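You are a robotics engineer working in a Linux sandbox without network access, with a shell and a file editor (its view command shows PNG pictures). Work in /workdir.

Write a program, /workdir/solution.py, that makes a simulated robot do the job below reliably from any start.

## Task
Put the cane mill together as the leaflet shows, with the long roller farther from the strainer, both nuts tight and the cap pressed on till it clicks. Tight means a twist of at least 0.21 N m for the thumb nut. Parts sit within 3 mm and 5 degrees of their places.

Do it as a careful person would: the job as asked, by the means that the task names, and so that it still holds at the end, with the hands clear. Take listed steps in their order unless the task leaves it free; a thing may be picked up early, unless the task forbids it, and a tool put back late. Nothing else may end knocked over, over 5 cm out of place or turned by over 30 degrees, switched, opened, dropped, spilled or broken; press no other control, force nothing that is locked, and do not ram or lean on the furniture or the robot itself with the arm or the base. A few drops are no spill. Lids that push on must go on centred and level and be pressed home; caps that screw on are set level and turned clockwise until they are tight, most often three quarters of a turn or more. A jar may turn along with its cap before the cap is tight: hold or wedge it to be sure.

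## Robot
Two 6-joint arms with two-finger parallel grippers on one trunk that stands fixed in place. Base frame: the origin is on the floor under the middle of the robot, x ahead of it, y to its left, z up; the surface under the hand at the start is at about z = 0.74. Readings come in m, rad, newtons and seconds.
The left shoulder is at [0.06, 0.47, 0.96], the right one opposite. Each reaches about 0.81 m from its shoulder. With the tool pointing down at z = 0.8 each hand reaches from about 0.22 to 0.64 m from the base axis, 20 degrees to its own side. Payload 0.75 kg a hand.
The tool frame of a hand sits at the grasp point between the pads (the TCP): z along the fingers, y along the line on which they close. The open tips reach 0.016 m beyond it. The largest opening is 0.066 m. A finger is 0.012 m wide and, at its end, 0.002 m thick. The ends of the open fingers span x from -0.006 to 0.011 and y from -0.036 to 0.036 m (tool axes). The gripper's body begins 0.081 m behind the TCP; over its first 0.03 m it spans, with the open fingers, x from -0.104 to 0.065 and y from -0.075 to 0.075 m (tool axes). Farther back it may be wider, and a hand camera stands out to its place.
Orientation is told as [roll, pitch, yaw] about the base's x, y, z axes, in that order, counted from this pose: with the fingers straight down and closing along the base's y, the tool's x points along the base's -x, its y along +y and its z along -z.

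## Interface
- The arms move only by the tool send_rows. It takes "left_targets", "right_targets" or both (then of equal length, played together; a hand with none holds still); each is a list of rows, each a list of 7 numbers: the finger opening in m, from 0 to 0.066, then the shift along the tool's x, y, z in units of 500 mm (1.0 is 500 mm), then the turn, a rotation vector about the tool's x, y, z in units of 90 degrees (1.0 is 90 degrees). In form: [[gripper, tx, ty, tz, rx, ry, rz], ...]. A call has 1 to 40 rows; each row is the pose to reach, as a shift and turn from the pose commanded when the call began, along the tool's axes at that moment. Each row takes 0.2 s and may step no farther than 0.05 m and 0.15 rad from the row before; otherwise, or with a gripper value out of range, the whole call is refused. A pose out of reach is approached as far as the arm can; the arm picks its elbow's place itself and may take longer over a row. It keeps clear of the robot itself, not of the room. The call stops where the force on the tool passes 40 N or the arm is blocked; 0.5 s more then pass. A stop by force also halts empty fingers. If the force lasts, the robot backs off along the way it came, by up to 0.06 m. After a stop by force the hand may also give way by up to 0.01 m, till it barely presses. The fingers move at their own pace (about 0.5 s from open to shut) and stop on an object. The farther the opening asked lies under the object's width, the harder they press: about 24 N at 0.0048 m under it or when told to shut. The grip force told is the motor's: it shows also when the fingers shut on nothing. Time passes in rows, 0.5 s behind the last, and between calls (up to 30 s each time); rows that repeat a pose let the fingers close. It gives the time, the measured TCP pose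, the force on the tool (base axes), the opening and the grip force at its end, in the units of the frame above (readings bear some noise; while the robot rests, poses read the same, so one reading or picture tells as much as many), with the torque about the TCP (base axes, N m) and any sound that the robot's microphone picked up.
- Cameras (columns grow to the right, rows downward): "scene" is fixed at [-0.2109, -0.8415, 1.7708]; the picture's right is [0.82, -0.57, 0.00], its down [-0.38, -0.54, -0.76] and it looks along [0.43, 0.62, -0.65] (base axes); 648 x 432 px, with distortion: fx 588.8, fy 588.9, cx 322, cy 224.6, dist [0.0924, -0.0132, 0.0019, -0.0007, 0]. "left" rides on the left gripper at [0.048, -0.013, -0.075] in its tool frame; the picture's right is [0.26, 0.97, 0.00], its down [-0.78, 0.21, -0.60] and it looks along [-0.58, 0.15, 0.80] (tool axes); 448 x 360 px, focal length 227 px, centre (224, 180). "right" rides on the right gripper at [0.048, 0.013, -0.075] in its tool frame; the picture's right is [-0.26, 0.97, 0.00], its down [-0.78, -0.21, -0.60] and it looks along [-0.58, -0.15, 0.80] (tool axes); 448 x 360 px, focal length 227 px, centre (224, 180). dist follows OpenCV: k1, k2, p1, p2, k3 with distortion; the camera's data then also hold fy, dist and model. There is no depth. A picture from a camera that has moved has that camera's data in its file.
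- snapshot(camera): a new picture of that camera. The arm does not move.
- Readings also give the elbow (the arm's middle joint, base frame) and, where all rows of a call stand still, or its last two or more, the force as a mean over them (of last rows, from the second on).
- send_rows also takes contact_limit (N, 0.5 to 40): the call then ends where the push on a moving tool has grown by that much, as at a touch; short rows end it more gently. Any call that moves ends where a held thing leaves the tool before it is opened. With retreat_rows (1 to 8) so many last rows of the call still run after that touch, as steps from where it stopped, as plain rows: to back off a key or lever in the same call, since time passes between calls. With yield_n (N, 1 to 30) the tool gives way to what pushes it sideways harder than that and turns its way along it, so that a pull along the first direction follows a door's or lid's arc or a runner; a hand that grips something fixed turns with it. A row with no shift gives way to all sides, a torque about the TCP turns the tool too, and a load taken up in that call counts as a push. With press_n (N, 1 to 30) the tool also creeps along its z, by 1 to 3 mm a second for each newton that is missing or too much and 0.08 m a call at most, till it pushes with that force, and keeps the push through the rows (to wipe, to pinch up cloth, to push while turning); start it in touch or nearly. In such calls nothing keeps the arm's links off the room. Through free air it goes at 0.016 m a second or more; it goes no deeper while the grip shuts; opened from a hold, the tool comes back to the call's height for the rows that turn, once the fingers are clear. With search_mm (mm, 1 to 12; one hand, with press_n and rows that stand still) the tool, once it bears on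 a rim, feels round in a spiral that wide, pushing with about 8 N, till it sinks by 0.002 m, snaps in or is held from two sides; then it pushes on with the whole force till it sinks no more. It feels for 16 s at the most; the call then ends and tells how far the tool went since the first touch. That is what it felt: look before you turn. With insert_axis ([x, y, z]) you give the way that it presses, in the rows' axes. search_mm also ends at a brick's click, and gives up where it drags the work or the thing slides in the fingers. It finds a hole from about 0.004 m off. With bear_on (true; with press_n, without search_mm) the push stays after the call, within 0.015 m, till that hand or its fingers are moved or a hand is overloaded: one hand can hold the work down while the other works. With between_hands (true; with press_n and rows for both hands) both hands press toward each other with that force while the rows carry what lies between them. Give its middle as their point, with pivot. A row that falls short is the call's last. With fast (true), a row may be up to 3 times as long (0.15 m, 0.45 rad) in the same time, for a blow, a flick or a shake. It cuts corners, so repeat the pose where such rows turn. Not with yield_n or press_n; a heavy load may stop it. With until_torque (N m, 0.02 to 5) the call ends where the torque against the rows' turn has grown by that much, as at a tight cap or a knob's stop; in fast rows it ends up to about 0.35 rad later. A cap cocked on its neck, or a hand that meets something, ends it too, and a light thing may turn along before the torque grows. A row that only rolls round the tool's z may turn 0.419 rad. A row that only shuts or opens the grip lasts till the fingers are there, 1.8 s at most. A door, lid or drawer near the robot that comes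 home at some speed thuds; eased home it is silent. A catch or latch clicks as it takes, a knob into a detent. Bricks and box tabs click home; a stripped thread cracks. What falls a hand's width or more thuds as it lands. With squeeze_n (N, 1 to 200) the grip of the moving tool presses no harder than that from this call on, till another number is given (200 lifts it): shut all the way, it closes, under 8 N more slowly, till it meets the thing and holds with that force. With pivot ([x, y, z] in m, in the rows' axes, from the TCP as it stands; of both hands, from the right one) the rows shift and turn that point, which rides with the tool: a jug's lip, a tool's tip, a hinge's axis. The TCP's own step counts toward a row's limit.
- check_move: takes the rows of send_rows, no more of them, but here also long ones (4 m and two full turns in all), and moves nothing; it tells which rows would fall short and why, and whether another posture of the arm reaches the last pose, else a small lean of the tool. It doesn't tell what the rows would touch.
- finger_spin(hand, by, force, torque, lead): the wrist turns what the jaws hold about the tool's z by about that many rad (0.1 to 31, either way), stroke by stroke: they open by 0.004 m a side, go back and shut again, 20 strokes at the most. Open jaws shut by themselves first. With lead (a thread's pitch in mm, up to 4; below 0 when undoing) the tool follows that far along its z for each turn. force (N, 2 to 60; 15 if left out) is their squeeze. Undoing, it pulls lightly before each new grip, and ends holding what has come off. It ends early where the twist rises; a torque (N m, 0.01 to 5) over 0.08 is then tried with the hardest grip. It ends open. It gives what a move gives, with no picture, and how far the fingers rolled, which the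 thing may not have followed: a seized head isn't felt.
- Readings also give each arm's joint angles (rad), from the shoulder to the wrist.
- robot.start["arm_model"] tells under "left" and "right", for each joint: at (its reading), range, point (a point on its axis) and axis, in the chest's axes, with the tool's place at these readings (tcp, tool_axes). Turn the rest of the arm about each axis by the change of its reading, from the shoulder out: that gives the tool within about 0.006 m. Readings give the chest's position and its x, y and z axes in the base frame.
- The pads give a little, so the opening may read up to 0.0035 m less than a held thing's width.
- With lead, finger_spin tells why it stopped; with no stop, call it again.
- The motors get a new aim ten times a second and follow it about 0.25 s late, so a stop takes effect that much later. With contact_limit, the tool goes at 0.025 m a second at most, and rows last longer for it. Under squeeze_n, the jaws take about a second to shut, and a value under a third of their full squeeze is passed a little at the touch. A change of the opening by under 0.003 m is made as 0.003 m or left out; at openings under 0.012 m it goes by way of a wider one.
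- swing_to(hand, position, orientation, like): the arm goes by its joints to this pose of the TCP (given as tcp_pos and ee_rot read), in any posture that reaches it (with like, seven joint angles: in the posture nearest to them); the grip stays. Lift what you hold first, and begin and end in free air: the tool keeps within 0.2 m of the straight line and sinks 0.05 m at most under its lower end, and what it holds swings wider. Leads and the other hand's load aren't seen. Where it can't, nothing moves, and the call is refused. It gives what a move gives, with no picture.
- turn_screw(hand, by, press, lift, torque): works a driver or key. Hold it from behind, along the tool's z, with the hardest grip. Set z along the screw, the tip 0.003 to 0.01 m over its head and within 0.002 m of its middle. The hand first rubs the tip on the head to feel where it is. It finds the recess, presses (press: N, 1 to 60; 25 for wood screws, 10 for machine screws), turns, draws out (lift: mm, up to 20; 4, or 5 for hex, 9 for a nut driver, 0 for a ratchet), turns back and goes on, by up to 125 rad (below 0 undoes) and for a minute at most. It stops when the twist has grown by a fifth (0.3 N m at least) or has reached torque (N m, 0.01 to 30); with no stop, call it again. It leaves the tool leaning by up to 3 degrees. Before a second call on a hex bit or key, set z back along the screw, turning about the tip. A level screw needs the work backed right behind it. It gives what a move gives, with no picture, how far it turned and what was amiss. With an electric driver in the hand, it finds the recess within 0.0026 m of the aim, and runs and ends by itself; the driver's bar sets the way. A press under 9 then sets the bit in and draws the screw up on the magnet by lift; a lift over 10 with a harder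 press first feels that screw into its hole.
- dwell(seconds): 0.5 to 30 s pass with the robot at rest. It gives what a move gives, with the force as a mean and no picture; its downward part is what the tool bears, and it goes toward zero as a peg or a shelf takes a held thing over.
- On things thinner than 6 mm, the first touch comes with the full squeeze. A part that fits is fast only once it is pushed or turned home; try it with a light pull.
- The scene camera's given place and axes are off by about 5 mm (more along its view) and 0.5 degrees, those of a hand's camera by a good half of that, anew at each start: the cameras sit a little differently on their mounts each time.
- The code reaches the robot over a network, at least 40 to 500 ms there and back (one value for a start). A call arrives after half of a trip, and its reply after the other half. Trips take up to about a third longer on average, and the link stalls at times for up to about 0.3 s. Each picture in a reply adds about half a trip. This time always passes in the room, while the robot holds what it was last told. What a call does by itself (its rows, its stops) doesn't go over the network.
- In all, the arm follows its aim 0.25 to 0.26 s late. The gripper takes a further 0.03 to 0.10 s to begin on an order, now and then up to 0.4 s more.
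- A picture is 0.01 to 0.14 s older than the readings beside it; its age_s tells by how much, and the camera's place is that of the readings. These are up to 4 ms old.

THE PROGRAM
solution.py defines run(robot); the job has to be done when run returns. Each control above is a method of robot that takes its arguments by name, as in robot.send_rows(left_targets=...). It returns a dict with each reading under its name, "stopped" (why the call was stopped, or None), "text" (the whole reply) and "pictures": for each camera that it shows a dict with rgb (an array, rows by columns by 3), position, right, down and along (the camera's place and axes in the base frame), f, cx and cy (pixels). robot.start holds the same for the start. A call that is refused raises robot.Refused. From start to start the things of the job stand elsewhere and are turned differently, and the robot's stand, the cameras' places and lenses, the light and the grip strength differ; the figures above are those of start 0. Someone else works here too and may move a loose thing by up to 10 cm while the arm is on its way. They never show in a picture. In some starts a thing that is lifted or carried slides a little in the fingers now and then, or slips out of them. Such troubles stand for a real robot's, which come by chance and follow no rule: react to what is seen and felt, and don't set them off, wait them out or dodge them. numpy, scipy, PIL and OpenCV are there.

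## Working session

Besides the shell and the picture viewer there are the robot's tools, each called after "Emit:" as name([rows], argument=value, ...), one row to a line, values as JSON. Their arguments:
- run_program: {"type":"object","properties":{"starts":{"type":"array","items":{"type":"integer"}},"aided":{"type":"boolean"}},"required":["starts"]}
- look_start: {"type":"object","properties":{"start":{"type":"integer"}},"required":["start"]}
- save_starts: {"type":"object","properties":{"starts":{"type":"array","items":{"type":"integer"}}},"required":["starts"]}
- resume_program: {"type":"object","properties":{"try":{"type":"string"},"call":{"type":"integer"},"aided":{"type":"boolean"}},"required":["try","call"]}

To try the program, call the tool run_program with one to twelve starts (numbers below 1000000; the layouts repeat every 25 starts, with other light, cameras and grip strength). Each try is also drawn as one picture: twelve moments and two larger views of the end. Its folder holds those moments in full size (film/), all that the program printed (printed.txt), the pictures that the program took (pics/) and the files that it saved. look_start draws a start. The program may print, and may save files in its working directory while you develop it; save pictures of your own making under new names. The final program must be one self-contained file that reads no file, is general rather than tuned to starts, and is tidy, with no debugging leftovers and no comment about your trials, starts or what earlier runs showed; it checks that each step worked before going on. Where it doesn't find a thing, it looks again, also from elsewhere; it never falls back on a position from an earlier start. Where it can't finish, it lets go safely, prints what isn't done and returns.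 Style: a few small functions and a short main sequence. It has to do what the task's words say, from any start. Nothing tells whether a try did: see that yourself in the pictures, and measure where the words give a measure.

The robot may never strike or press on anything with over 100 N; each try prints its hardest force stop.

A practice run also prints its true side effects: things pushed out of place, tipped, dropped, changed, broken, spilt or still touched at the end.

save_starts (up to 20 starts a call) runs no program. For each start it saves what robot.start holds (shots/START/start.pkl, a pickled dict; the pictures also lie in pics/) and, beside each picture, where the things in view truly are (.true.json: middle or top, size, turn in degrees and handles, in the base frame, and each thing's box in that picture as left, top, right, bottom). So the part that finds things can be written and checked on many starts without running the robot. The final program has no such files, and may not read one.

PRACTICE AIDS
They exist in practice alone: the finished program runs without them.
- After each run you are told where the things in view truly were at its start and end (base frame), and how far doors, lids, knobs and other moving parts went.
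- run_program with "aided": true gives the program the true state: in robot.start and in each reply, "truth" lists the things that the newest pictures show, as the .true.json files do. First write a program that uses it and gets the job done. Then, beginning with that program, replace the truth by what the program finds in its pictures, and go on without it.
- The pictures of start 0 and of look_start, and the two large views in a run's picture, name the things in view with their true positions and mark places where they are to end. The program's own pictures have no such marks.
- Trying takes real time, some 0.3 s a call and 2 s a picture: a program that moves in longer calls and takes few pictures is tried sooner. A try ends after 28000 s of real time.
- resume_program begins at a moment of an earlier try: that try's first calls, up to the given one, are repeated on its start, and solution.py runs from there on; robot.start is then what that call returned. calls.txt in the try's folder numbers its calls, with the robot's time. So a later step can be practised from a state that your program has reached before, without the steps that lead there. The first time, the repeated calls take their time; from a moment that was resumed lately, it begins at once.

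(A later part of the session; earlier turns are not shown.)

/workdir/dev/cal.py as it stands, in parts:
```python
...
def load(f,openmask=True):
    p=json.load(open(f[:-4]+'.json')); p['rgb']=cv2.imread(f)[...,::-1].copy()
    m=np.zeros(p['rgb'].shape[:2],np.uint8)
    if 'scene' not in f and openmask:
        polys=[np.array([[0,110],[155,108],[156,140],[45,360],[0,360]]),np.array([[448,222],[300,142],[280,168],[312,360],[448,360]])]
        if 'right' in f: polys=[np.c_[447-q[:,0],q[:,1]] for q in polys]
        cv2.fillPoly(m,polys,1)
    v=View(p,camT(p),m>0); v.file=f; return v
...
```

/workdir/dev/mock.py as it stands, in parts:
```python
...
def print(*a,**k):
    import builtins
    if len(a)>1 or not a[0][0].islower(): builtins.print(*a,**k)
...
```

```bash
cd /workdir && cat src/a_geom.py src/d_fit.py src/e_kin.py src/e_room.py | grep -v '^$'
```

```text
import collections
import copy
import functools
import itertools
import cv2
import numpy as np
from scipy import ndimage
from scipy.spatial.transform import Rotation
class Setback(Exception):
    """A step did not go as meant."""
# ---------------------------------------------------------------- poses
# Poses are 4 x 4 matrices; lengths are in metres unless a name or a comment says mm.
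MM = 1e-3
TABLE_Z = 0.74
UP = np.array([0.0, 0.0, 1.0])
FINGERS_DOWN = np.diag([-1.0, 1.0, -1.0])
def rot(vector):
    return cv2.Rodrigues(np.asarray(vector, float))[0]
def about(axis, angles):
    """Rotations about the x, y or z axis."""
    R = np.tile(np.eye(3), np.shape(angles) + (1, 1))
    i, j = (axis + 1) % 3, (axis + 2) % 3
    R[..., i, i] = R[..., j, j] = np.cos(angles)
    R[..., j, i], R[..., i, j] = np.sin(angles), -np.sin(angles)
    return R
def rotvec(matrix):
    return Rotation.from_matrix(matrix[:3, :3]).as_rotvec()
def pose(position=(0, 0, 0), rotation=None, yaw=0.0):
    T = np.eye(4)
    T[:3, :3] = rot(UP * yaw) if rotation is None else rotation
    T[:3, 3] = position
    return T
def inverse(T):
    return pose(-T[:3, :3].T @ T[:3, 3], T[:3, :3].T)
def apply(T, points):
    return np.asarray(points, float) @ T[:3, :3].T + T[:3, 3]
def moved(T, shift=(0, 0, 0), turn=(0, 0, 0)):
    """T shifted, and turned about its own origin, along the world's axes."""
    return pose(T[:3, 3] + shift, rot(turn) @ T[:3, :3])
def difference(A, B):
    """The shift and turn that bring pose B to pose A."""
    return np.r_[A[:3, 3] - B[:3, 3], rotvec(A[:3, :3] @ B[:3, :3].T)]
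def raised(T, height):
    T = T.copy()
    T[..., 2, 3] += height
    return T
def aimed(heading, tilt):
    """The tool's axes when it leans by tilt toward the heading and its fingers close level."""
    return about(2, heading) @ about(1, -tilt) @ FINGERS_DOWN
def unit(v):
    return v / np.maximum(np.linalg.norm(v, axis=-1, keepdims=True), 1e-12)
def shortest_turn(a, b):
    return unit(np.cross(a, b)) * np.arccos(np.clip(a @ b, -1, 1))
def wrap(angle, period=2 * np.pi):
    return (angle + period / 2) % period - period / 2
def yaw_of(T):
    return np.arctan2(T[1, 0] - T[0, 1], T[0, 0] + T[1, 1])
def tilt_of(T):
    return np.arccos(np.clip(T[2, 2], -1, 1))
def peaks(places, scores, count, apart=0.02):
    """The numbers of the places with the best scores above zero, no two of them close together."""
    scores, best = scores.copy(), []
    while len(best) < count and len(scores) and scores.max() > 0:
        best.append(scores.argmax())
        scores[np.linalg.norm(places - places[best[-1]], axis=1) < apart] = 0
    return best
# ---------------------------------------------------------------- fitting shapes to pictures
SLOPE_UNIT = np.float32(2e-4)
class View:
    """A picture, the pose of its camera and what is known to block its sight."""
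    def __init__(self, picture, camera, mask=None):
        self.rgb, self.camera = picture["rgb"], camera
        self.focal = np.array([picture["f"], picture.get("fy", picture["f"])])
        self.centre = np.array([picture["cx"], picture["cy"]]) - 0.5
        self.lens = np.array([[self.focal[0], 0, self.centre[0]], [0, self.focal[1], self.centre[1]], [0, 0, 1]])
        if "dist" in picture:
            self.rgb = cv2.undistort(self.rgb, self.lens, np.asarray(picture["dist"], float))
        self.mask = np.zeros(self.rgb.shape[:2], bool) if mask is None else mask
        smooth = cv2.GaussianBlur(self.rgb.astype(np.float32), (0, 0), 0.7)
        colour = smooth @ np.array([[0.33, 0.8, 0.4], [0.34, -0.8, 0.4], [0.33, 0, -0.8]], np.float32)
        gain = 1 / (25 + 0.5 * cv2.GaussianBlur(colour[..., 0], (0, 0), 6))[..., None] / SLOPE_UNIT
        self.slopes = [(cv2.Sobel(colour, -1, dx, 1 - dx, scale=1 / 8) * gain).astype(np.int16) for dx in (1, 0)]
    @property
    def eye(self):
        return self.camera[:3, 3]
    def project(self, points):
        local = (points - self.eye) @ self.camera[:3, :3]
        depth = np.maximum(local[..., 2:], 1e-3)
        return local[..., :2] / depth * self.focal + self.centre
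    def shows(self, pixels, border=2):
        size = np.array(self.mask.shape[::-1])
        index = np.clip(np.rint(pixels), 0, size - 1).astype(int)
        return np.all((pixels >= border) & (pixels < size - 1 - border), -1) & ~self.mask[index[..., 1], index[..., 0]]
    def contrast(self, pixels, normals):
        """The strength of an edge across the normals, at rows of pixels."""
        pixels = pixels.astype(np.float32)
        dx, dy = (cv2.remap(s, pixels[..., 0], pixels[..., 1], cv2.INTER_LINEAR) * SLOPE_UNIT for s in self.slopes)
        across = np.linalg.norm(dx * normals[:, None, :1] + dy * normals[:, None, 1:], axis=-1)
        along = np.linalg.norm(dy * normals[:, None, :1] - dx * normals[:, None, 1:], axis=-1)
        return np.maximum(across - 0.6 * along, 0)
def outline(shape, view, others=None, spacing=3.0):
    """Points on the edges that the camera can see, their normals in the picture and their edges' numbers."""
    a, b, first, second = shape.edges.transpose(1, 0, 2)
    sight = view.eye - (a + b) / 2
    front = [np.sum(n * sight, 1) > 0 for n in (first, second)]
    sharp = np.sum(first * second, 1) < 0.75
    ahead = np.maximum((a - view.eye) @ view.camera[:3, 2], (b - view.eye) @ view.camera[:3, 2]) > 0.03
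    drawn = np.flatnonzero(ahead & ((front[0] != front[1]) | (sharp & front[0])))
    lengths = np.minimum(np.linalg.norm(view.project(b[drawn]) - view.project(a[drawn]), axis=1), 600)
    ends = np.cumsum(lengths)
    marks = np.arange(spacing / 2, ends[-1] if len(ends) else 0, spacing)
    which = np.searchsorted(ends, marks)
    edge = drawn[which]
    points = b[edge] + (a[edge] - b[edge]) * ((ends[which] - marks) / lengths[which])[:, None]
    keep = view.shows(view.project(points)) & ((points - view.eye) @ view.camera[:3, 2] > 0.03)
    points, edge = points[keep], edge[keep]
    keep = ~hidden(shape.solids if others is None else np.r_[shape.solids, others.solids], view.eye, points)
    points, edge = points[keep], edge[keep]
    step = unit(view.project(points + 1e-4 * unit(b[edge] - a[edge])) - view.project(points))
    return points, step[:, ::-1] * [1, -1], edge
def edge_peaks(view, pixels, normals, reach):
    """The places and strengths of the edges along each normal."""
    steps = np.arange(-reach - 1, reach + 1.1, 0.5)
    rows = pixels[:, None] + normals[:, None] * steps[:, None]
    strength = view.contrast(rows, normals)
    left, mid, right = strength[:, :-2], strength[:, 1:-1], strength[:, 2:]
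    peak = (mid > left) & (mid >= right) & (mid > 0.012) & view.shows(rows[:, 1:-1], 1)
    places = steps[1:-1] + 0.25 * (left - right) / np.minimum(left - 2 * mid + right, -1e-9)
    return np.where(peak, places, 0), np.where(peak, mid / (mid + 0.04), 0)
def best_shift(view, pixels, normals, reach):
    """The shift in the picture that lays an outline best on its edges."""
    pick = slice(None, None, max(1, len(pixels) // 160))
    steps = np.arange(-reach, reach + 0.1, 1.5)
    shifts = np.stack(np.meshgrid(steps, steps), -1).reshape(-1, 2)
    strength = view.contrast(pixels[pick, None] + shifts, normals[pick])
    score = np.mean(strength / (strength + 0.05), 0)
    return shifts[np.argmax(score * (1 - 0.1 * np.sum(shifts ** 2, 1) / reach ** 2))]
def pixel_jacobian(view, points, origin):
    """How the points' pixels move with a shift and a turn about the origin."""
    local = (points - view.eye) @ view.camera[:3, :3]
    axes = view.camera[:3, :3].T
    shift = (axes[:2] - (local[:, :2] / local[:, 2:])[..., None] * axes[2]) * (view.focal / local[:, 2:])[..., None]
    return np.concatenate([shift, np.cross((points - origin)[:, None], shift)], -1)
def fit(shape, guess, views, doubt, others=None, search=0, reaches=(5, 3, 2)):
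    """The pose near the guess at which a shape's edges lie on those in the views.
    doubt holds the guess's standard errors (shift, turn), or their covariance. Also gives the
    share of the outline that was found and the number of outline points in sight.
    """
    doubt = np.asarray(doubt, float)
    prior = np.linalg.inv(doubt if doubt.ndim == 2 else np.diag(doubt ** 2))
    T, found, count = guess, 0.0, 0
    for reach in reaches:
        rows = []
        for view in views:
            points, normals, _ = outline(shape.at(T), view, others)
            if len(points) >= 8:
                pixels = view.project(points)
                shift = best_shift(view, pixels, normals, search) if search else np.zeros(2)
                places, weights = edge_peaks(view, pixels + shift, normals, reach)
                J = np.einsum("ni,nij->nj", normals, pixel_jacobian(view, points, T[:3, 3]))
                rows.append((J, places + (normals @ shift)[:, None], weights, normals @ shift))
        if not rows:
            return T, 0.0, 0
        J, places, weights, expected = (np.concatenate(column) for column in zip(*rows))
        index, offset = np.arange(len(J)), difference(guess, T)
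        for width in np.geomspace(0.7 * reach, max(0.2 * reach, 0.7), 6):
            likely = weights * np.exp(-0.5 * ((places - expected[:, None]) / width) ** 2)
            best = likely.argmax(1)
            weighted = J.T * likely[index, best] * 0.5
            step = np.linalg.solve(weighted @ J + prior, weighted @ places[index, best] + prior @ offset)
            expected = J @ step
        T, search = moved(T, step[:3], step[3:]), 0
        found, count = np.mean(np.max(weights * (np.abs(places - expected[:, None]) < 1.0), 1)), len(J)
    return T, found, count
# ---------------------------------------------------------------- an arm's geometry
JOINTS = [0, 1, 3, 4, 5, 6]
JOINT_AXES = np.array([UP, [0, 1, 0], [0, 1, 0], UP, [0, 1, 0], UP])
END_MARGINS = np.array([0.1, 0, 0.1, 0.1, 0.1, 0.1])
SHOULDER_TORQUE = 9.9
def camera_pose(picture):
    axes = np.array([picture["right"], picture["down"], picture["along"]]).T
    return pose(picture["position"], Rotation.from_matrix(axes).as_matrix())
def tool_pose(reply, side):
    return pose(reply[side + "_tcp_pos"], Rotation.from_euler("xyz", reply[side + "_ee_rot"]).as_matrix() @ FINGERS_DOWN)
class Linkage:
    """An arm's links, with the errors of its joint readings and of its camera's mount.
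    Angles are counted from the arm standing straight up, the same way round for both arms.
    """
    def __init__(self, start, side):
        model = start["arm_model"][side]
        self.side = side
        axes, points = unit(np.array(model["axis"])[JOINTS]), np.array(model["point"])[JOINTS]
        T, upright, directions = np.eye(4), [], []
        for axis, point, angle in zip(axes, points, np.array(model["at"])[JOINTS]):
            upright.append(apply(T, point))
            directions.append(T[:3, :3] @ axis)
            T = T @ pose(point, rot(-angle * axis)) @ pose(-point)
        self.signs = np.sign(np.sum(directions * JOINT_AXES, 1))
        self.limits = np.sort(np.array(model["range"])[JOINTS] * self.signs[:, None], 1)
        self.shoulder = upright[1] + start["chest position"]
        self.upper = (upright[2] - upright[1]) * [1, 0, 1]
        self.fore = upright[4][2] - upright[2][2]
        self.hand = apply(T, model["tcp"])[2] - upright[4][2]
        self.given_mount = inverse(tool_pose(start, side)) @ camera_pose(start["pictures"][side])
        self.mount = self.given_mount
        self.errors = np.zeros(10)
    def angles(self, reply):
        return self.sharpened(np.array(reply[self.side + "_joint angles"])[JOINTS] * self.signs, tool_pose(reply, self.side))
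    def sharpened(self, q, told):
        """The joint readings as a told tool pose implies them; it bears less noise than they do."""
        implied = self.backward(told)
        return implied if np.abs(implied - q).max() < 0.05 else q
    def frames(self, q):
        T, out = np.eye(4), []
        for link, axis, angle in zip((self.shoulder, 0 * UP, self.upper, self.fore * UP, 0 * UP, 0 * UP), JOINT_AXES, q):
            T = T @ pose(link, rot(axis * angle))
            out.append(T)
        return out + [T @ pose(self.hand * UP)]
    def forward(self, q):
        return self.frames(q)[-1]
    def backward(self, T):
        """The angles, elbow up and wrist bent down, for one tool pose or many; NaN out of reach."""
        x, y, z = np.moveaxis(T[..., :3, 3] - self.hand * T[..., :3, 2] - self.shoulder, -1, 0)
        span, upper = np.sqrt(x * x + y * y + z * z), np.linalg.norm(self.upper)
        cosine = (span ** 2 - upper ** 2 - self.fore ** 2) / (2 * upper * self.fore)
        bend, offset = np.arccos(np.where(abs(cosine) < 1, cosine, np.nan)), np.arctan2(self.upper[0], self.upper[2])
        waist = np.arctan2(y, x)
        lift = np.arccos(z / span) - np.arctan2(self.fore * np.sin(bend), upper + self.fore * np.cos(bend))
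        R = np.swapaxes(about(2, waist) @ about(1, lift + bend), -1, -2) @ T[..., :3, :3]
        return np.stack([waist, lift - offset, bend + offset, np.arctan2(R[..., 1, 2], R[..., 0, 2]),
                         np.arccos(np.clip(R[..., 2, 2], -1, 1)), np.arctan2(R[..., 2, 1], -R[..., 2, 0])], -1)
    def ease(self, q):
        """How far a posture is from the joints' ends and from a straight elbow or wrist: 1 is far, 0 is there."""
        ends = (np.minimum(q - self.errors[:6] - self.limits[:, 0], self.limits[:, 1] + self.errors[:6] - q) - END_MARGINS).min(-1)
        return np.nan_to_num(np.minimum.reduce([ends / 0.15, (q[..., 2] - 0.36) / 0.5, (q[..., 4] - 0.12) / 0.35]), nan=-1)
    def elbow_and_wrist(self, q):
        lift = about(2, q[..., 0]) @ about(1, q[..., 1])
        elbow = self.shoulder + lift @ self.upper
        return elbow, elbow + (lift @ about(1, q[..., 2]))[..., 2] * self.fore
    def clearance(self, terrain, tools, balls):
        """The least gap (m) between the terrain and the forearm or the balls that ride with the tool, for each tool pose."""
        elbow, wrist = self.elbow_and_wrist(np.nan_to_num(self.backward(tools)))
        forearm = wrist[:, None] + (elbow - wrist)[:, None] * np.linspace(0.08, 0.5, 6)[:, None]
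        return np.minimum(terrain.clearance(tools, balls), terrain.gaps(forearm).min(1) - 0.032)
    def moment(self, q, burden):
        """The torque (N m) of the arm's weight and its burden (N) about the shoulder."""
        elbow, wrist = self.elbow_and_wrist(q)
        hand = (about(2, q[..., 0]) @ about(1, q[..., 1] + q[..., 2]) @ about(2, q[..., 3]) @ about(1, q[..., 4]))[..., 2] * self.hand
        levers = 8 * (elbow - self.shoulder) + (11.5 + burden) * (wrist - self.shoulder) + (3.5 + burden) * hand
        return np.sum(levers * about(2, q[..., 0])[..., 0], -1)
    def jacobian(self, q, point=(0, 0, 0)):
        """The shift of a point that rides with the tool, and the tool's turn, for a turn of each joint."""
        frames = np.array(self.frames(q))
        axes = np.einsum("nij,nj->ni", frames[:6, :3, :3], JOINT_AXES)
        return np.c_[np.cross(axes, apply(frames[-1], point) - frames[:6, :3, 3]), axes].T
    def loads(self, q):
        """The lever (m) of the hand's weight about each joint."""
        return -self.jacobian(q, (0, 0, -0.1))[2]
    def misreading(self, q, errors=None):
        errors = self.errors if errors is None else errors
        return errors[:6] + np.r_[0, errors[6:], 0] * self.loads(q)
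    def true_pose(self, q, errors=None):
        return self.forward(q + self.misreading(q, errors))
    def readings_for(self, T):
        """What the joints read when the tool is truly at T."""
        q = self.backward(T)
        if np.isnan(q).any():
            raise Setback("a pose is out of reach")
        return q - self.misreading(q - self.errors[:6])
    def outward(self, T):
        return unit((T[:3, 3] - self.shoulder) * [1, 1, 0])
    def levelled(self, q, up):
        """These readings with the wrist turned so that a direction of the tool points up, where the wrist allows."""
        wrist = self.true_pose(q) @ pose(-self.hand * UP)
        level = self.backward(moved(wrist, turn=shortest_turn(wrist[:3, :3] @ up, UP)) @ pose(self.hand * UP)) - self.misreading(q)
        return level if level[4] > 0.1 and np.abs(level - q).max() < 1.3 and np.abs(level).max() < 3.05 else q
# ---------------------------------------------------------------- the gripper and the room around it (mm)
FINGER = np.array([[16, -1.2, 8.8, 0, 1.4], [0, -7.5, 12.2, 1, 8.5], [-20, -15, 16.5, 3, 18],
                   [-32, -20, 20, 4.5, 23], [-44, -25, 29, 6, 28], [-70, -22, 22, 6, 28]])
def box_points(low, high, spacing, radius):
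    axes = [np.linspace(a, b, int(np.ceil((b - a) / spacing)) + 1) for a, b in zip(low, high)]
    points = np.stack(np.meshgrid(*axes), -1).reshape(-1, 3)
    points = points[np.any((points == low) | (points == high), 1)]
    return np.c_[points, np.full(len(points), radius)]
def finger_balls(z, spacing, radius):
    _, x0, x1, y0, y1 = (np.interp(-z, -FINGER[:, 0], column) for column in FINGER.T)
    balls = box_points([x0, y0, z], [x1, y1, z], spacing, radius)
    return balls[(balls[:, 0] == x0) | (balls[:, 0] == x1) | (balls[:, 1] == y0) | (balls[:, 1] == y1)]
FINGER_BALLS = np.concatenate([finger_balls(z, 6, 0) for z in (11, 5, -1, -8)]
                              + [finger_balls(z, 10, 1.5) for z in (-16, -24, -32, -40, -48, -58)]) * MM
BODY_BALLS = np.concatenate([
    box_points([-15, -70, -94], [17, 70, -76], 14, 9), box_points([-98, -13, -120], [-30, 13, -95], 14, 13),
    box_points([30, -3, -80], [40, 3, -78], 10, 6), box_points([49, -14, -82], [57, 14, -77], 9, 11),
    [[0, 0, z, 38] for z in range(-110, -211, -20)]]) * MM
def gripper_balls(opening):
    """Balls (x, y, z, radius) that cover the gripper but for the very tips."""
    finger = FINGER_BALLS + [0, opening / 2, 0, 0]
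    return np.r_[finger, finger * [1, -1, 1, 1], BODY_BALLS]
def finger_mask(view, opening):
    mask = np.zeros(view.mask.shape, np.uint8)
    corners = FINGER[:, [[1, 3, 0], [1, 4, 0], [2, 3, 0], [2, 4, 0]]] * MM + [0, opening / 2, 0]
    for side in (1, -1):
        pixels = np.rint(view.project(corners * [1, side, 1])).astype(np.int32)
        for low, high in zip(pixels, pixels[1:]):
            cv2.fillConvexPoly(mask, cv2.convexHull(np.r_[low, high]), 1)
    return cv2.dilate(mask, np.ones((5, 5), np.uint8)) > 0
def edge_points(shape, count=1):
    a, b = shape.edges[:, :1], shape.edges[:, 1:2]
    return (a + (b - a) * (np.arange(count) / count)[:, None]).reshape(-1, 3)
def load_balls(shape):
    points = edge_points(shape, 3)
    points = points[np.unique(np.rint(points / 0.007), axis=0, return_index=True)[1]]
    return np.c_[points, np.zeros(len(points))]
class Terrain:
    """The heights of what stands on the table. A way that is free at its foot is free all the way up."""
    CELL, RINGS = 0.0015, np.array([0, 1, 2, 3, 4, 6, 8, 11, 15, 20, 26, 33, 42])
    def __init__(self, shapes, corner=(0.05, -0.72), size=(570, 960)):
        self.corner, self.size = np.array(corner), np.array(size)
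        self.ground = np.full(size, TABLE_Z, np.float32)
        for shape in shapes:
            self.stamp(self.ground, shape)
    def layers(self):
        """The greatest height within each ring around each cell."""
        heights, layers = self.ground, np.zeros((*self.size, len(self.RINGS)), np.float32)
        for ring in range(self.RINGS[-1] + 1):
            layers[..., self.RINGS == ring] = heights[..., None]
            heights = cv2.dilate(heights, cv2.getStructuringElement(cv2.MORPH_RECT if ring % 2 else cv2.MORPH_CROSS, (3, 3)))
        return layers
    def cells(self, points):
        return np.clip(np.rint((points[..., :2] - self.corner) / self.CELL), 0, self.size - 1).astype(int)
    def heights(self, points):
        return self.ground[tuple(self.cells(points).T)]
    def rest(self, places, points):
        """The height at which a thing made of these points comes to rest over each place."""
        stride = np.array([self.size[1], 1])
        index = (self.cells(places) @ stride)[:, None] + np.rint(points[:, :2] / self.CELL).astype(int) @ stride
        return np.max(np.take(self.ground, index, mode="clip") - points[:, 2].astype(np.float32), 1)
    def stamp(self, heights, shape):
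        points = edge_points(shape, 6)
        cells = self.cells(points)
        np.maximum.at(heights, tuple(cells.T), points[:, 2])
        (i0, j0), (i1, j1) = cells.min(0), cells.max(0) + 1
        grid = np.stack(np.mgrid[i0:i1, j0:j1], -1) * self.CELL + self.corner
        for planes in shape.solids:
            slope = np.where(abs(planes[:, 2]) < 1e-6, 1e-6, planes[:, 2])
            levels = (self.CELL / 2 - grid @ planes[:, :2].T - planes[:, 3]) / slope
            top, bottom = levels[..., slope > 0].min(-1), levels[..., slope < 0].max(-1)
            heights[i0:i1, j0:j1] = np.maximum(heights[i0:i1, j0:j1], np.where(top > bottom, top - self.CELL / 2, 0))
    def gaps(self, points):
        cells = self.cells(points)
        above = points[..., 2:].astype(np.float32) - self.layers[cells[..., 0], cells[..., 1]]
        beside = (np.r_[0, self.RINGS[:-1] + 0.5] * self.CELL).astype(np.float32)
        return np.sqrt((np.maximum(above, 0) ** 2 + beside ** 2).min(-1)) + np.minimum(above[..., 0], 0)
    def clearance(self, poses, balls):
        """The least gap (m) between the terrain and the balls, with their frame in each of these poses."""
        return np.concatenate([(self.gaps(balls[:, :3] @ T[:, :3, :3].transpose(0, 2, 1) + T[:, None, :3, 3]) - balls[:, 3]).min(-1)
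                               for T in np.array_split(poses, 1 + len(poses) // 60)])
```

```bash
cd /workdir && cat src/c_parts.py src/h_calib.py dev/x21.py dev/aid.py dev/rec.py d.sh| grep -v '^$'
```

```text
# ---------------------------------------------------------------- the mill and its parts (mm)
def square(half):
    return rectangle(-half, half, -half, half)
def star(n, radii, phases):
    angles = (np.arange(n)[:, None] + phases) * 2 * np.pi / n
    return np.c_[(radii * np.cos(angles)).ravel(), (radii * np.sin(angles)).ravel()]
def pair(shape, y):
    return shape.shifted(y=y) + shape.shifted(y=-y)
def toward_robot(shape, y, z):
    return shape.at(pose([0, y * MM, z * MM], rot([0, -np.pi / 2, 0])))
def roller_shape(square_end):
    return (turned((7.0, 0), (7.8, 1), (7.8, 17.1), (23.7, 17.1), (23.7, 77.3), (22.6, 82.2),
                   (7.8, 82.2), (7.8, 106.7))
            + loft(square(5.1), [(1, 106.7), (1, square_end)]))
LONG, SHORT = "long roller", "short roller"
SEAT_Y, POST_Y, DECK = 27, 92.1, 43.4
TRAY = rectangle(-74.5, 57.8, -115.2, 115.2)
BASE = (loft(TRAY, [(1, 4.6), (1, 38.4)]) + loft(TRAY, [(1, 38.4), (1, DECK)]).blind()
        + loft(TRAY, [(1, 38.4), (1, 48.7)], solid=False)
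        + (block(-74.5, -72.5, -115.2, 115.2, DECK, 48.7) + block(55.8, 57.8, -115.2, 115.2, DECK, 48.7)
           + pair(block(-74.5, 57.8, -1, 1, DECK, 48.7), 114.2)).blind()
        + bore(16.9, DECK).shifted(-46.2, -71.9) + toward_robot(turned((4.7, 74.5), (4.7, 96.2)), -71.9, 29.6)
        + pair(turned((19, DECK), (19, 57.7)) + bore(13.4, 57.7), SEAT_Y)
        + pair(turned((2.8, DECK), (2.8, 56.5), (1.4, 58.5)).shifted(-51), 27)
        + pair(turned((8.9, DECK), (8.9, 135.8), (3.8, 135.8), (3.8, 159.8), (2.8, 160.8)), POST_Y))
PIN = turned((2.5, 144.7), (2.5, 155.2))
SHAPES = {
    "bush": (turned((10, 0), (11.7, 2), (11.7, 10.7), (15.7, 10.7), (15.7, 17.8), (15.4, 18.5), (15, 19))
             + bore(8.8, 19)),
    "strainer": (turned((13.8, 0), (16.7, 11.8), (20.5, 11.8), (20.5, 14.3)) + bore(14.7, 14.3)
                 + turned((6, 25.9), (6, 38.6), (5, 39.6))),
    LONG: roller_shape(144.7) + PIN,
    SHORT: roller_shape(127.3),
    "guide": (block(-13, 17.1, -36.9, 36.9, 0, 5.2) + block(13.4, 17.1, -25.8, 25.8, 5.2, 79.5)
              + pair(bore(3.6, 5.2), 27) + toward_robot(turned((16.8, -13.4), (20.2, 3)), 0, 54.3)),
    "bridge": block(-23.9, 23.9, -109.7, 109.7, 0, 10.6) + pair(bore(11.7, 10.6), 26.9) + pair(bore(4.6, 10.6), 91.9),
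    "nut": (loft(star(10, [14.5, 15.4], [0, 0.5]), [(1, 5.8), (1, 16)], solid=False)
            + turned((7, 0), (7, 5.8), (14.4, 5.8), (14.4, 16)).blind() + bore(4.2, 16)),
    "gear": (loft(star(12, [21.5, 30.3, 30.3, 21.5], [-0.32, -0.094, 0.094, 0.32]), [(1, 0), (1, 9.8)], solid=False)
             + turned((22, 0), (22, 9.8)).blind() + turned((13, 9.8), (13, 21.8)) + mouth(square(5.7), 21.8)),
    "crank": (turned((13.2, 0), (13.2, 15.7)) + mouth(square(5.6), 15.7) + block(12, 113, -8.3, 8.3, 0, 7.4)
              + turned((6.6, 7.4), (10.6, 10.1), (10.6, 50.2), (6.9, 57.3)).shifted(106.9)),
    "cap": turned((12.2, 0), (12.2, 15.2), (10.4, 16.5)),
}
SHAFT_ENDS = {LONG: loft(square(5.1), [(1, 106.7), (1, 144.7)]) + PIN, SHORT: loft(square(5.1), [(1, 106.7), (1, 127.3)])}
HOLDER = block(-36, 36, -85, 85, 0, 24) + pair(bore(8.5, 24), 42)
LEAFLET = block(-12, 0, -220, 220, 0, 330).at(pose(rotation=about(1, 0.63)))
LEAFLET_FOOT = block(0, 12, -210, 210, 0, 4)
STAND = block(0, 168, -790, 790, 740, 843) + pair(turned((100, 843), (100, 1000)).shifted(60), 470)
UNKNOWN = block(170, 900, -700, 700, 740, 900)
WEIGHTS = {LONG: 6.0, SHORT: 6.0}
# By how much less of its outline a part may show than others do.
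FAINTNESS = {LONG: 0.12, SHORT: 0.12}
# ---------------------------------------------------------------- learning the arms' errors
ERROR_SPREAD = np.r_[np.full(6, 0.04), np.full(4, 0.02)]
SIGHTING_SPREAD = np.repeat([0.0005, 0.002], 3)
MILL_MIDDLE = pose([0, 0, 0.06])
def finger_edges(opening):
    lines = np.array([[[8.6, 0.2, 16], [-1.2, 0.15, 16]], [[8.6, 1.2, 16], [14.9, 14.9, -15]],
                      [[-1.2, 0.15, 16], [-15.5, 4, -25]]]) * MM + [0, opening / 2, 0]
    lines = np.r_[lines, lines * [1, -1, 1]]
    return Shape(np.concatenate([lines, np.tile([UP, -UP], (len(lines), 1, 1))], 1))
def find_mount(arm, pictures):
    """Places the hand's camera by where it sees the open fingers; the pictures' mean blurs all else."""
    view = View({**pictures[0], "rgb": np.mean([picture["rgb"] for picture in pictures], 0)}, arm.given_mount)
    edges, doubt = finger_edges(OPEN), [0.005] * 3 + [0.004] * 3
    fits = [fit(edges, pose(unit(view.eye) * depth), [view], doubt, search=20, reaches=(6, 4, 2)) for depth in np.arange(-15, 16, 3) * MM]
    T, found, _ = fit(edges, max(fits, key=lambda result: result[1])[0], [view], doubt, reaches=(2,))
    arm.mount = inverse(T) @ arm.given_mount
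    return found
def sighting(view, mill, search):
    """The mill's pose in a camera's frame, and a matrix that weighs a misfit of it; None if it shows poorly."""
    doubt = np.repeat([0.005, 0.015], 3) * (1 + search / 12)
    T, found, count = max((fit(BASE, moved(mill, turn=view.camera[:3, 2] * roll), [view], doubt, search=search, reaches=(8, 6, 4, 2)[search == 0:])
                           for roll in ((-0.06, 0, 0.06) if search > 20 else (0,))), key=lambda result: result[1])
    if found < 0.4 or count < 80:
        return None
    points, normals, _ = outline(BASE.at(T), view)
    J = np.einsum("ni,nij->nj", normals, pixel_jacobian(view, points, (T @ MILL_MIDDLE)[:3, 3])) / 2
    spread = np.linalg.inv(J.T @ J + np.eye(6)) + np.diag(SIGHTING_SPREAD ** 2)
    return view.arm, view.q, inverse(view.camera) @ T, np.linalg.inv(np.linalg.cholesky(spread))
def adjust(arms, sightings, mill):
    """Sets the arms' errors so that their sightings agree on the mill's pose, and gives that pose."""
    prior = 1 / np.r_[ERROR_SPREAD, ERROR_SPREAD, 0.05, 0.05, 0.05] ** 2
    for tolerance in np.geomspace(60, 3, 7):
        H, g = np.diag(prior), -prior * np.r_[arms[0].errors, arms[1].errors, 0, 0, 0]
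        for arm, q, seen, weights in sightings:
            T = arm.true_pose(q) @ arm.mount @ seen @ MILL_MIDDLE
            joints = arm.jacobian(q + arm.misreading(q), (arm.mount @ seen @ MILL_MIDDLE)[:3, 3])
            J, first = np.zeros((6, 23)), 10 * arms.index(arm)
            J[:, first:first + 10] = np.c_[joints, (joints * arm.loads(q))[:, 1:5]]
            J[[0, 1, 5], [20, 21, 22]] = -1
            J, gap = weights @ J, weights @ difference(mill @ MILL_MIDDLE, T)
            trust = 1 / (1 + gap @ gap / tolerance ** 2)
            H, g = H + trust * J.T @ J, g + trust * J.T @ gap
        step = np.linalg.solve(H, g)
        arms[0].errors, arms[1].errors = arms[0].errors + step[:10], arms[1].errors + step[10:20]
        mill = moved(mill, [*step[20:22], 0], UP * step[22])
    return mill
def calibrate(arms, views, mill):
    """Learns the arms' errors from their views of the mill, and gives the mill's pose."""
    for search in (42, 10, 0):
        sightings = list(filter(None, (sighting(view, mill, search) for view in views)))
        mill = adjust(arms, sightings, mill)
        P('calib', len(sightings), 'rms', np.round([np.median(np.linalg.norm([w @ difference(mill @ MILL_MIDDLE, a.true_pose(q) @ a.mount @ z @ MILL_MIDDLE) for a, q, z, w in sightings if a is b], axis=1)) for b in arms], 1), mm(mill[:2, 3]))  # dbg
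        for view in views:
            view.camera = view.arm.true_pose(view.q) @ view.arm.mount
    if any(sum(seen[0] is arm for seen in sightings) < 4 for arm in arms):
        raise Setback("the mill does not show well enough")
    return mill
def experiment(r): job(r, 95)
def note(what, arm, v, kind, T, f, c):
    ROBOT.views.append(dict(what=what, call=getattr(v, 'call', ROBOT.n), side=arm.side, q=v.q, camera=v.camera, mount=arm.mount, errors=arm.errors, width=arm.width, kind=kind, T=T, f=f,
                            placed=[(p.kind, inverse(c.mill) @ p.pose) for p in c.parts if p.seat]))
def truth(part, near=None):
    T = [t for t in ROBOT.truth if NAMES.get(t['name']) == part.kind]
    if T:
        t = min(T, key=lambda t: np.linalg.norm(t['centre'] - (part.pose if near is None else near)[:3, 3])); P('  TRUTH', t['centre'], t['yaw'], t.get('tilt'), t['foot_top_z'])
class TimeUp(Exception): pass
def job(robot, minutes, setbacks=4, last=len(SEATS)):
    global MOST_SETBACKS, advance
    MOST_SETBACKS = setbacks; t0 = time.time(); st = resumed(); cell, first = (st['cell'], st['k']) if st else (Cell(robot), 0); plain = advance
    def advance(cell, seat):
        if time.time() - t0 > 60 * minutes or os.path.exists('/workdir/dev/stop'): raise TimeUp
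        if cell.area is not None: checkpoint('%d real %.0f' % (SEATS.index(seat), time.time() - t0), cell=cell, k=SEATS.index(seat)); robot.save()
        return plain(cell, seat)
    try:
        for k in range(first, last):
            if not fill(cell, SEATS[k]): print('FAILED', k, SEATS[k].kind); break
        else: print('ALL DONE')
    except TimeUp: print('time up at', k)
    withdraw(cell)
import pickle, time, traceback, os
np.set_printoptions(precision=1, suppress=True, linewidth=200)
class Recorder:
    def __init__(s, robot):
        s.robot, s.start, s.Refused = robot, robot.start, robot.Refused; s.first = 0
        s.log = [('start', {}, s.slim(robot.start))]; s.truth = robot.start.get('truth', []); s.last = robot.start; s.views = []
    @property
    def n(s): return s.first + len(s.log) - 1
    def slim(s, r):
        d = {a: b for a, b in r.items() if a != 'pictures'}
        d['pictures'] = {c: {a: b for a, b in p.items() if a != 'rgb'} for c, p in r['pictures'].items()}
        return d
    def __getattr__(s, n):
        def call(**k):
            r = getattr(s.robot, n)(**k)
            s.log.append((n, k, s.slim(r))); s.truth = r.get('truth', s.truth)
            if 'left_tcp_pos' in r: s.last = r
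            return r
        return call
    def save(s):
        pickle.dump(s.log, open('log.pkl', 'wb')); pickle.dump(s.views, open('views.pkl', 'wb'))
class Dump(pickle.Pickler):
    def persistent_id(s, o):
        if isinstance(o, Recorder): return ('robot',)
        if isinstance(o, type) and globals().get(o.__name__) is o: return ('class', o.__name__)
        if isinstance(o, Grip): return next(('grip', k, g.index(o)) for k, g in GRIPS.items() if o in g)
        if isinstance(o, Seat): return ('seat', SEATS.index(o))
class Undump(pickle.Unpickler):
    def persistent_load(s, p): return ROBOT if p[0] == 'robot' else globals()[p[1]] if p[0] == 'class' else SEATS[p[1]] if p[0] == 'seat' else GRIPS[p[1]][p[2]]
def checkpoint(label, **state):
    Dump(open(f'ck_{ROBOT.n}.pkl', 'wb')).dump(state); P('#ck', label)
def resumed():
    if 'arm_model' in ROBOT.start and ROBOT.start.get('time_s', 1) == 0: return None
    d, n, *at = open('/workdir/dev/resume.txt').read().split(); ROBOT.first = int(at[0] if at else n)
    return Undump(open(f'/workdir/runs/{d}/ck_{n}.pkl', 'rb')).load()
def P(*a): print(ROBOT.n, *a, file=open('dbg.txt', 'a'))
def extra(r): return [l for l in r['text'].split('\n') if not l.startswith(('left_', 'right_', 'left joints', 'right joints', 'truth', 'chest', 'time', 'stops so'))] or ''
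def mm(d): return np.round(np.asarray(d) * 1e3, 1)
def run(robot):
    global ROBOT
    ROBOT = r = Recorder(robot); t = time.time(); c = time.process_time()
    try: experiment(r)
    except Exception: print(traceback.format_exc()[-500:]); P(traceback.format_exc())
    r.save(); print('calls', r.n, 'real s', round(time.time() - t), 'cpu', round(time.process_time() - c))
#!/bin/bash
f=$(ls -d runs/*start${1:-*} | tail -1); echo $f; cut -c1-${3:-300} $f/dbg.txt | grep -v " see \|grasp err" | tail -${2:-40}
```

```bash
cd /workdir && ls runs/039_start13 | grep -v ck_ ; grep -n -B12 -A3 "STOPPED" runs/039_start13/dbg.txt | cut -c1-330 | head -80
```

```text
calls.txt
dbg.txt
film
film.png
log.pkl
pics
printed.txt
solution.py
views.pkl
95-229   TRUTH [0.47, -0.023, 0.797] 87.0 0 [0.787, 0.806]
96-229 SETBACK the bush does not go home
97-242  recheck mill [ 0.1  0.3  0.1  0.2 -1.4  1.4] f 0.65 1846
98-242 #ck 0 real 676
99-242  stand over right 0.79 tilt 15
100-242  travel risk 0.5 6 1
101-245  placed [  0.4   0.2   3.5   3.4  20.7 -18.3] f 0.70 0.74
102-245   TRUTH [0.47, -0.023, 0.797] 87.0 0 [0.787, 0.806]
103-250   lean 13 [-2.04, -2.43, 19.98] 
104-251  leant [ 1.2  1.4 -2.6] [-1.9  1.4 -3.1]
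105-254  placed [ 0.3  0.2  4.6 -2.5 25.9 -1.1] f 0.71 0.79
106-254   TRUTH [0.47, -0.023, 0.797] 87.0 0 [0.787, 0.806]
107:259 STOPPED stopped in row 7 (right hand): the force on the tool passed its limit at 111 N (the readings are from after the stop); the commanded pose is now the measured one
108-259   lean 14 None ['stopped in row 7 (right hand): the force on the tool passed its limit at 111 N (the readings are from after the stop); the commanded pose is now the measured one']
109-260  leant [-0.1 -0.4 -0.9] [-0.7  0.1 -2.1]
110-263  placed [ -0.3   0.1   4.5 -14.2  15.1  -5.1] f 0.71 0.74
111-263   TRUTH [0.469, -0.023, 0.797] 88.0 0 [0.787, 0.806]
112:268 STOPPED stopped in row 17 (right hand): the force on the tool passed its limit at 40 N (the readings are from after the stop); the commanded pose is now the measured one
113-268   lean 16 None ['stopped in row 17 (right hand): the force on the tool passed its limit at 40 N (the readings are from after the stop); the commanded pose is now the measured one']
114-269  leant [-1.2  0.2 -4. ] [-2.1  0.6 -2.7]
115-272  placed [-0.2 -0.1  3.8  0.7  5.3  8.9] f 0.70 0.73
```

```bash
cd /workdir && cat > /tmp/a.py <<'E'
import pickle,sys,numpy as np
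np.set_printoptions(precision=3,suppress=True,linewidth=200)
L=pickle.load(open('runs/039_start13/log.pkl','rb'))
for n in range(245,270):
    name,k,r=L[n]
    if name!='send_rows': print(n,name); continue
    rows=np.array(k['right_targets'])
    print(n,len(rows),'last',np.round(rows[-1,1:4]*500,1),np.round(rows[-1,4:]*90,1),'tcp',np.round(np.array(r['right_tcp_pos'])*1e3,1),'F',r['right_wrist_force'],'w',r['right_gripper_width'],r['right_gripper_force'], (r['stopped'] or '')[:20])
    if n in (259,): print(np.c_[rows[:,0]*1e3,rows[:,1:4]*500,rows[:,4:]*90].round(1))
print(L[259][2]['text'])
E
python /tmp/a.py; cat runs/039_start13/printed.txt | tail -8
```

```text
245 snapshot
246 6 last [ 0.6  2.3 19.1] [-0.2  0.6 -0. ] tcp [468.2 -23.3 840.8] F [-3.3, -2.6, 0.4] w 0.034 0.0 
247 6 last [-2.5 -0.3  6.2] [ 0.2 -0.3  0. ] tcp [468.  -24.1 832.2] F [-4.0, -5.5, 0.5] w 0.0211 0.0 
248 4 last [-0.2 -0.6  2.1] [ 0.2  0.1 -0.4] tcp [468.1 -23.9 830.5] F [-6.9, -5.9, 0.6] w 0.0211 0.0 
249 5 last [-1.  -0.4  4.3] [ 0.2 -0.  -0.1] tcp [467.2 -21.7 825.6] F [-7.7, -7.0, -0.4] w 0.0211 0.2 
250 21 last [-18.4  -1.7  22.3] [ 0.6 -2.6  0.4] tcp [466.5 -23.6 824.4] F [-2.3, -2.8, 21.4] w 0.0211 0.1 
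251 3 last [  9.3   1.3 -19.3] [-0.6  1.2 -0.5] tcp [465.8 -24.2 825. ] F [-0.7, 1.0, 5.0] w 0.0211 0.0 
252 5 last [ 18.5   0.1 -36.6] [-0.6  2.9 -0.1] tcp [464.7 -25.6 834.5] F [0.0, -0.1, -3.4] w 0.0211 0.0 
253 5 last [ 12.   -2.1 -26.5] [-0.4  1.2  0.5] tcp [467.6 -22.1 862.8] F [-0.6, -1.4, -2.9] w 0.0659 0.0 
254 snapshot
255 6 last [-24.5  -0.3  45.3] [ 0.5 -2.7  0.1] tcp [466.7 -22.6 844.2] F [1.5, 1.7, 1.5] w 0.0337 0.1 
256 6 last [-3.8  1.6  7.9] [-0.3 -0.6  0.1] tcp [465.6 -25.5 832.3] F [-4.8, -4.7, 0.2] w 0.0207 0.1 
257 4 last [1.9 0.  1.4] [0.  0.6 0.2] tcp [467.  -23.7 832.6] F [-0.7, -0.3, 1.4] w 0.0207 0.0 
258 5 last [-1.8  0.8  4.8] [-0.2 -0.2 -0.1] tcp [467.4 -24.1 828.6] F [-0.5, -0.6, 1.7] w 0.0207 0.2 
259 21 last [-14.7  -1.9  20.9] [ 0.6 -2.2  0.4] tcp [464.5 -25.2 825. ] F [-5.8, -5.1, 3.1] w 0.0207 0.9 stopped in row 7 (ri
[[ 21.   -1.1  -0.3  -0.    0.1  -0.3   0. ]
 [ 21.   -4.8  -0.6   4.2   0.2  -1.    0. ]
 [ 21.   -8.6  -0.9   8.4   0.3  -1.7   0. ]
 [ 21.  -12.5  -1.2  12.5   0.4  -2.4   0.1]
 [ 21.  -16.3  -1.5  16.5   0.5  -3.1   0.1]
 [ 21.  -20.2  -1.8  20.6   0.6  -3.8   0.1]
 [ 21.  -17.4  -1.9  20.7   0.6  -3.    0.3]
 [ 21.  -14.7  -1.9  20.9   0.6  -2.2   0.4]
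 [ 21.  -11.9  -1.9  20.9   0.6  -1.4   0.6]
 [ 21.  -11.9  -1.9  20.9   0.6  -1.4   0.6]
 [ 21.  -15.3  -1.9  20.8   0.6  -2.3   0.4]
 [ 21.  -18.7  -1.9  20.7   0.6  -3.3   0.2]
 [ 21.  -22.1  -1.8  20.4   0.6  -4.3  -0. ]
 [ 21.  -22.1  -1.8  20.4   0.6  -4.3  -0. ]
 [ 21.  -19.6  -1.8  20.6   0.6  -3.6   0.1]
 [ 21.  -17.1  -1.9  20.8   0.6  -2.9   0.3]
 [ 21.  -14.7  -1.9  20.9   0.6  -2.2   0.4]
 [ 21.  -14.7  -1.9  20.9   0.6  -2.2   0.4]
 [ 21.  -14.7  -1.9  20.9   0.6  -2.2   0.4]
 [ 21.  -14.7  -1.9  20.9   0.6  -2.2   0.4]
 [ 21.  -14.7  -1.9  20.9   0.6  -2.2   0.4]]
260 3 last [  9.6   0.6 -15.1] [-0.4  1.8 -0.2] tcp [466.8 -24.4 827.4] F [-2.3, -2.8, -2.7] w 0.0207 0.1 
261 5 last [ 13.1   1.7 -24.5] [-0.3  2.  -0.2] tcp [470.3 -22.  850.7] F [0.0, 0.6, -3.7] w 0.0207 0.0 
262 4 last [  1.6  -3.4 -14. ] [ 0.5 -1.7 -0.1] tcp [468.5 -23.6 868.1] F [-1.7, -1.9, -3.3] w 0.0659 0.1 
263 snapshot
264 6 last [-26.5  -2.3  50.6] [ 0.4 -2.8  0. ] tcp [465.7 -23.7 839. ] F [-1.6, -0.5, 2.1] w 0.034 0.0 
265 5 last [-1.4  0.3  3.6] [-0.1 -0.2  0.7] tcp [465.7 -24.  834.7] F [0.6, 0.4, 2.0] w 0.0211 0.1 
266 5 last [-1.1  0.3  3.4] [-0.  -0.1  0.1] tcp [465.3 -24.3 830.4] F [-2.4, -2.0, 1.5] w 0.0211 0.1 
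267 5 last [-0.5  0.5  3.3] [-0.1  0.1 -0.6] tcp [465.2 -24.8 825.1] F [-3.4, -5.4, 1.0] w 0.0211 0.2 
268 22 last [-17.   -2.   23.8] [ 0.7 -2.6  0.4] tcp [463.3 -26.6 825.1] F [0.2, -1.0, 2.1] w 0.0211 0.1 stopped in row 17 (r
269 3 last [  9.5   0.7 -15.1] [-0.4  1.8 -0.1] tcp [464.3 -25.4 826.3] F [0.0, 0.2, -2.5] w 0.0211 0.0 
time_s: 638.3
left_tcp_pos: [0.2936, 0.4543, 1.0852]
left_ee_rot: [0.032, -0.201, -0.026]
left_wrist_force: [0.2, 0.6, -0.4]
left_wrist_torque: [0.0, 0.01, 0.01]
left_gripper_width: 0.0659
left_gripper_force: 0.0
left_joint angles: [0.108, -0.541, 0.0, 2.0, -0.049, 1.484, 0.084]
left_elbow: [-0.043, 0.481, 1.2481]
right_tcp_pos: [0.4645, -0.0252, 0.825]
right_ee_rot: [-0.028, 0.293, -2.129]
right_wrist_force: [-5.8, -5.1, 3.1]
right_wrist_torque: [0.01, -0.02, 0.03]
right_gripper_width: 0.0207
right_gripper_force: 0.9
right_joint angles: [0.805, 0.838, 0.0, 1.072, 0.106, 0.951, 2.878]
right_elbow: [0.242, -0.2811, 1.1159]
right joints allow a turn about the tool's z of: [0.175, -5.934]
chest position: [-0.0001, 0.0, 0.9601]
chest axes: [[1.0, 0.0, 0.0001], [0.0, 1.0, 0.0], [-0.0001, 0.0, 1.0]]
stops so far: 1, the hardest at 111 N
stopped in row 7 (right hand): the force on the tool passed its limit at 111 N (the readings are from after the stop); the commanded pose is now the measured one
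bush: the bush does not go home
bush: the bush does not go home
bush: the bush does not go home
bush: the bush does not go home
bush: the bush does not go home
FAILED 0 bush
calls 441 real s 1107 cpu 43
```

```bash
cd /workdir && cat > /tmp/a.py <<'E'
import pickle,glob,re,numpy as np
for f in sorted(glob.glob('runs/*/log.pkl')):
    try: L=pickle.load(open(f,'rb'))
    except Exception as e: continue
    out=[(n,re.sub(r'stopped in row (\d+).*limit at (\d+) N.*',r'r\1 \2N',r['stopped'])) for n,(a,k,r) in enumerate(L) if r.get('stopped') and 'passed its limit' in r['stopped']]
    if out: print(f[5:-8],out[:8])
E
python /tmp/a.py; grep -c " lean " runs/039_start*/dbg.txt | tr '\n' ' '; grep -h " lean " runs/039_start*/dbg.txt | awk '{gsub(/[\[\],]/,""); if($4!="None") print $3, sqrt($4*$4+$5*$5+$6*$6), $6}' | sort -n | awk '{n[$1]++; s[$1]+=$3; if($2>m[$1])m[$1]=$2} END{for(k in n) print k,n[k],s[k]/n[k],m[k]}' | sort -n
```

```text
007_start0 [(36, 'r1 44N'), (37, 'r3 62N'), (38, 'r4 52N'), (39, 'r5 50N'), (40, 'r3 49N')]
014_start0 [(61, 'r18 40N'), (94, 'r18 40N')]
014_start1 [(60, 'r10 40N')]
014_start2 [(64, 'r17 41N'), (95, 'r23 44N')]
018_start1 [(3, 'r5 40N'), (4, 'r7 40N')]
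039_start13 [(259, 'r7 111N'), (268, 'r17 40N')]
039_start2 [(459, 'r6 40N'), (559, 'r3 40N')]
039_start9 [(736, 'r23 40N')]
runs/039_start0/dbg.txt:36 runs/039_start1/dbg.txt:8 runs/039_start11/dbg.txt:6 runs/039_start12/dbg.txt:30 runs/039_start13/dbg.txt:30 runs/039_start2/dbg.txt:5 runs/039_start21/dbg.txt:28 runs/039_start24/dbg.txt:7 runs/039_start4/dbg.txt:31 runs/039_start5/dbg.txt:49 runs/039_start6/dbg.txt:24 runs/039_start9/dbg.txt:54 13 65 16.3351 25.0665
14 55 16.5784 22.7536
16 52 18.9242 25.4088
18 49 20.492 27.3293
20 44 22.8814 30.0464
22 41 24.4898 32.835
```

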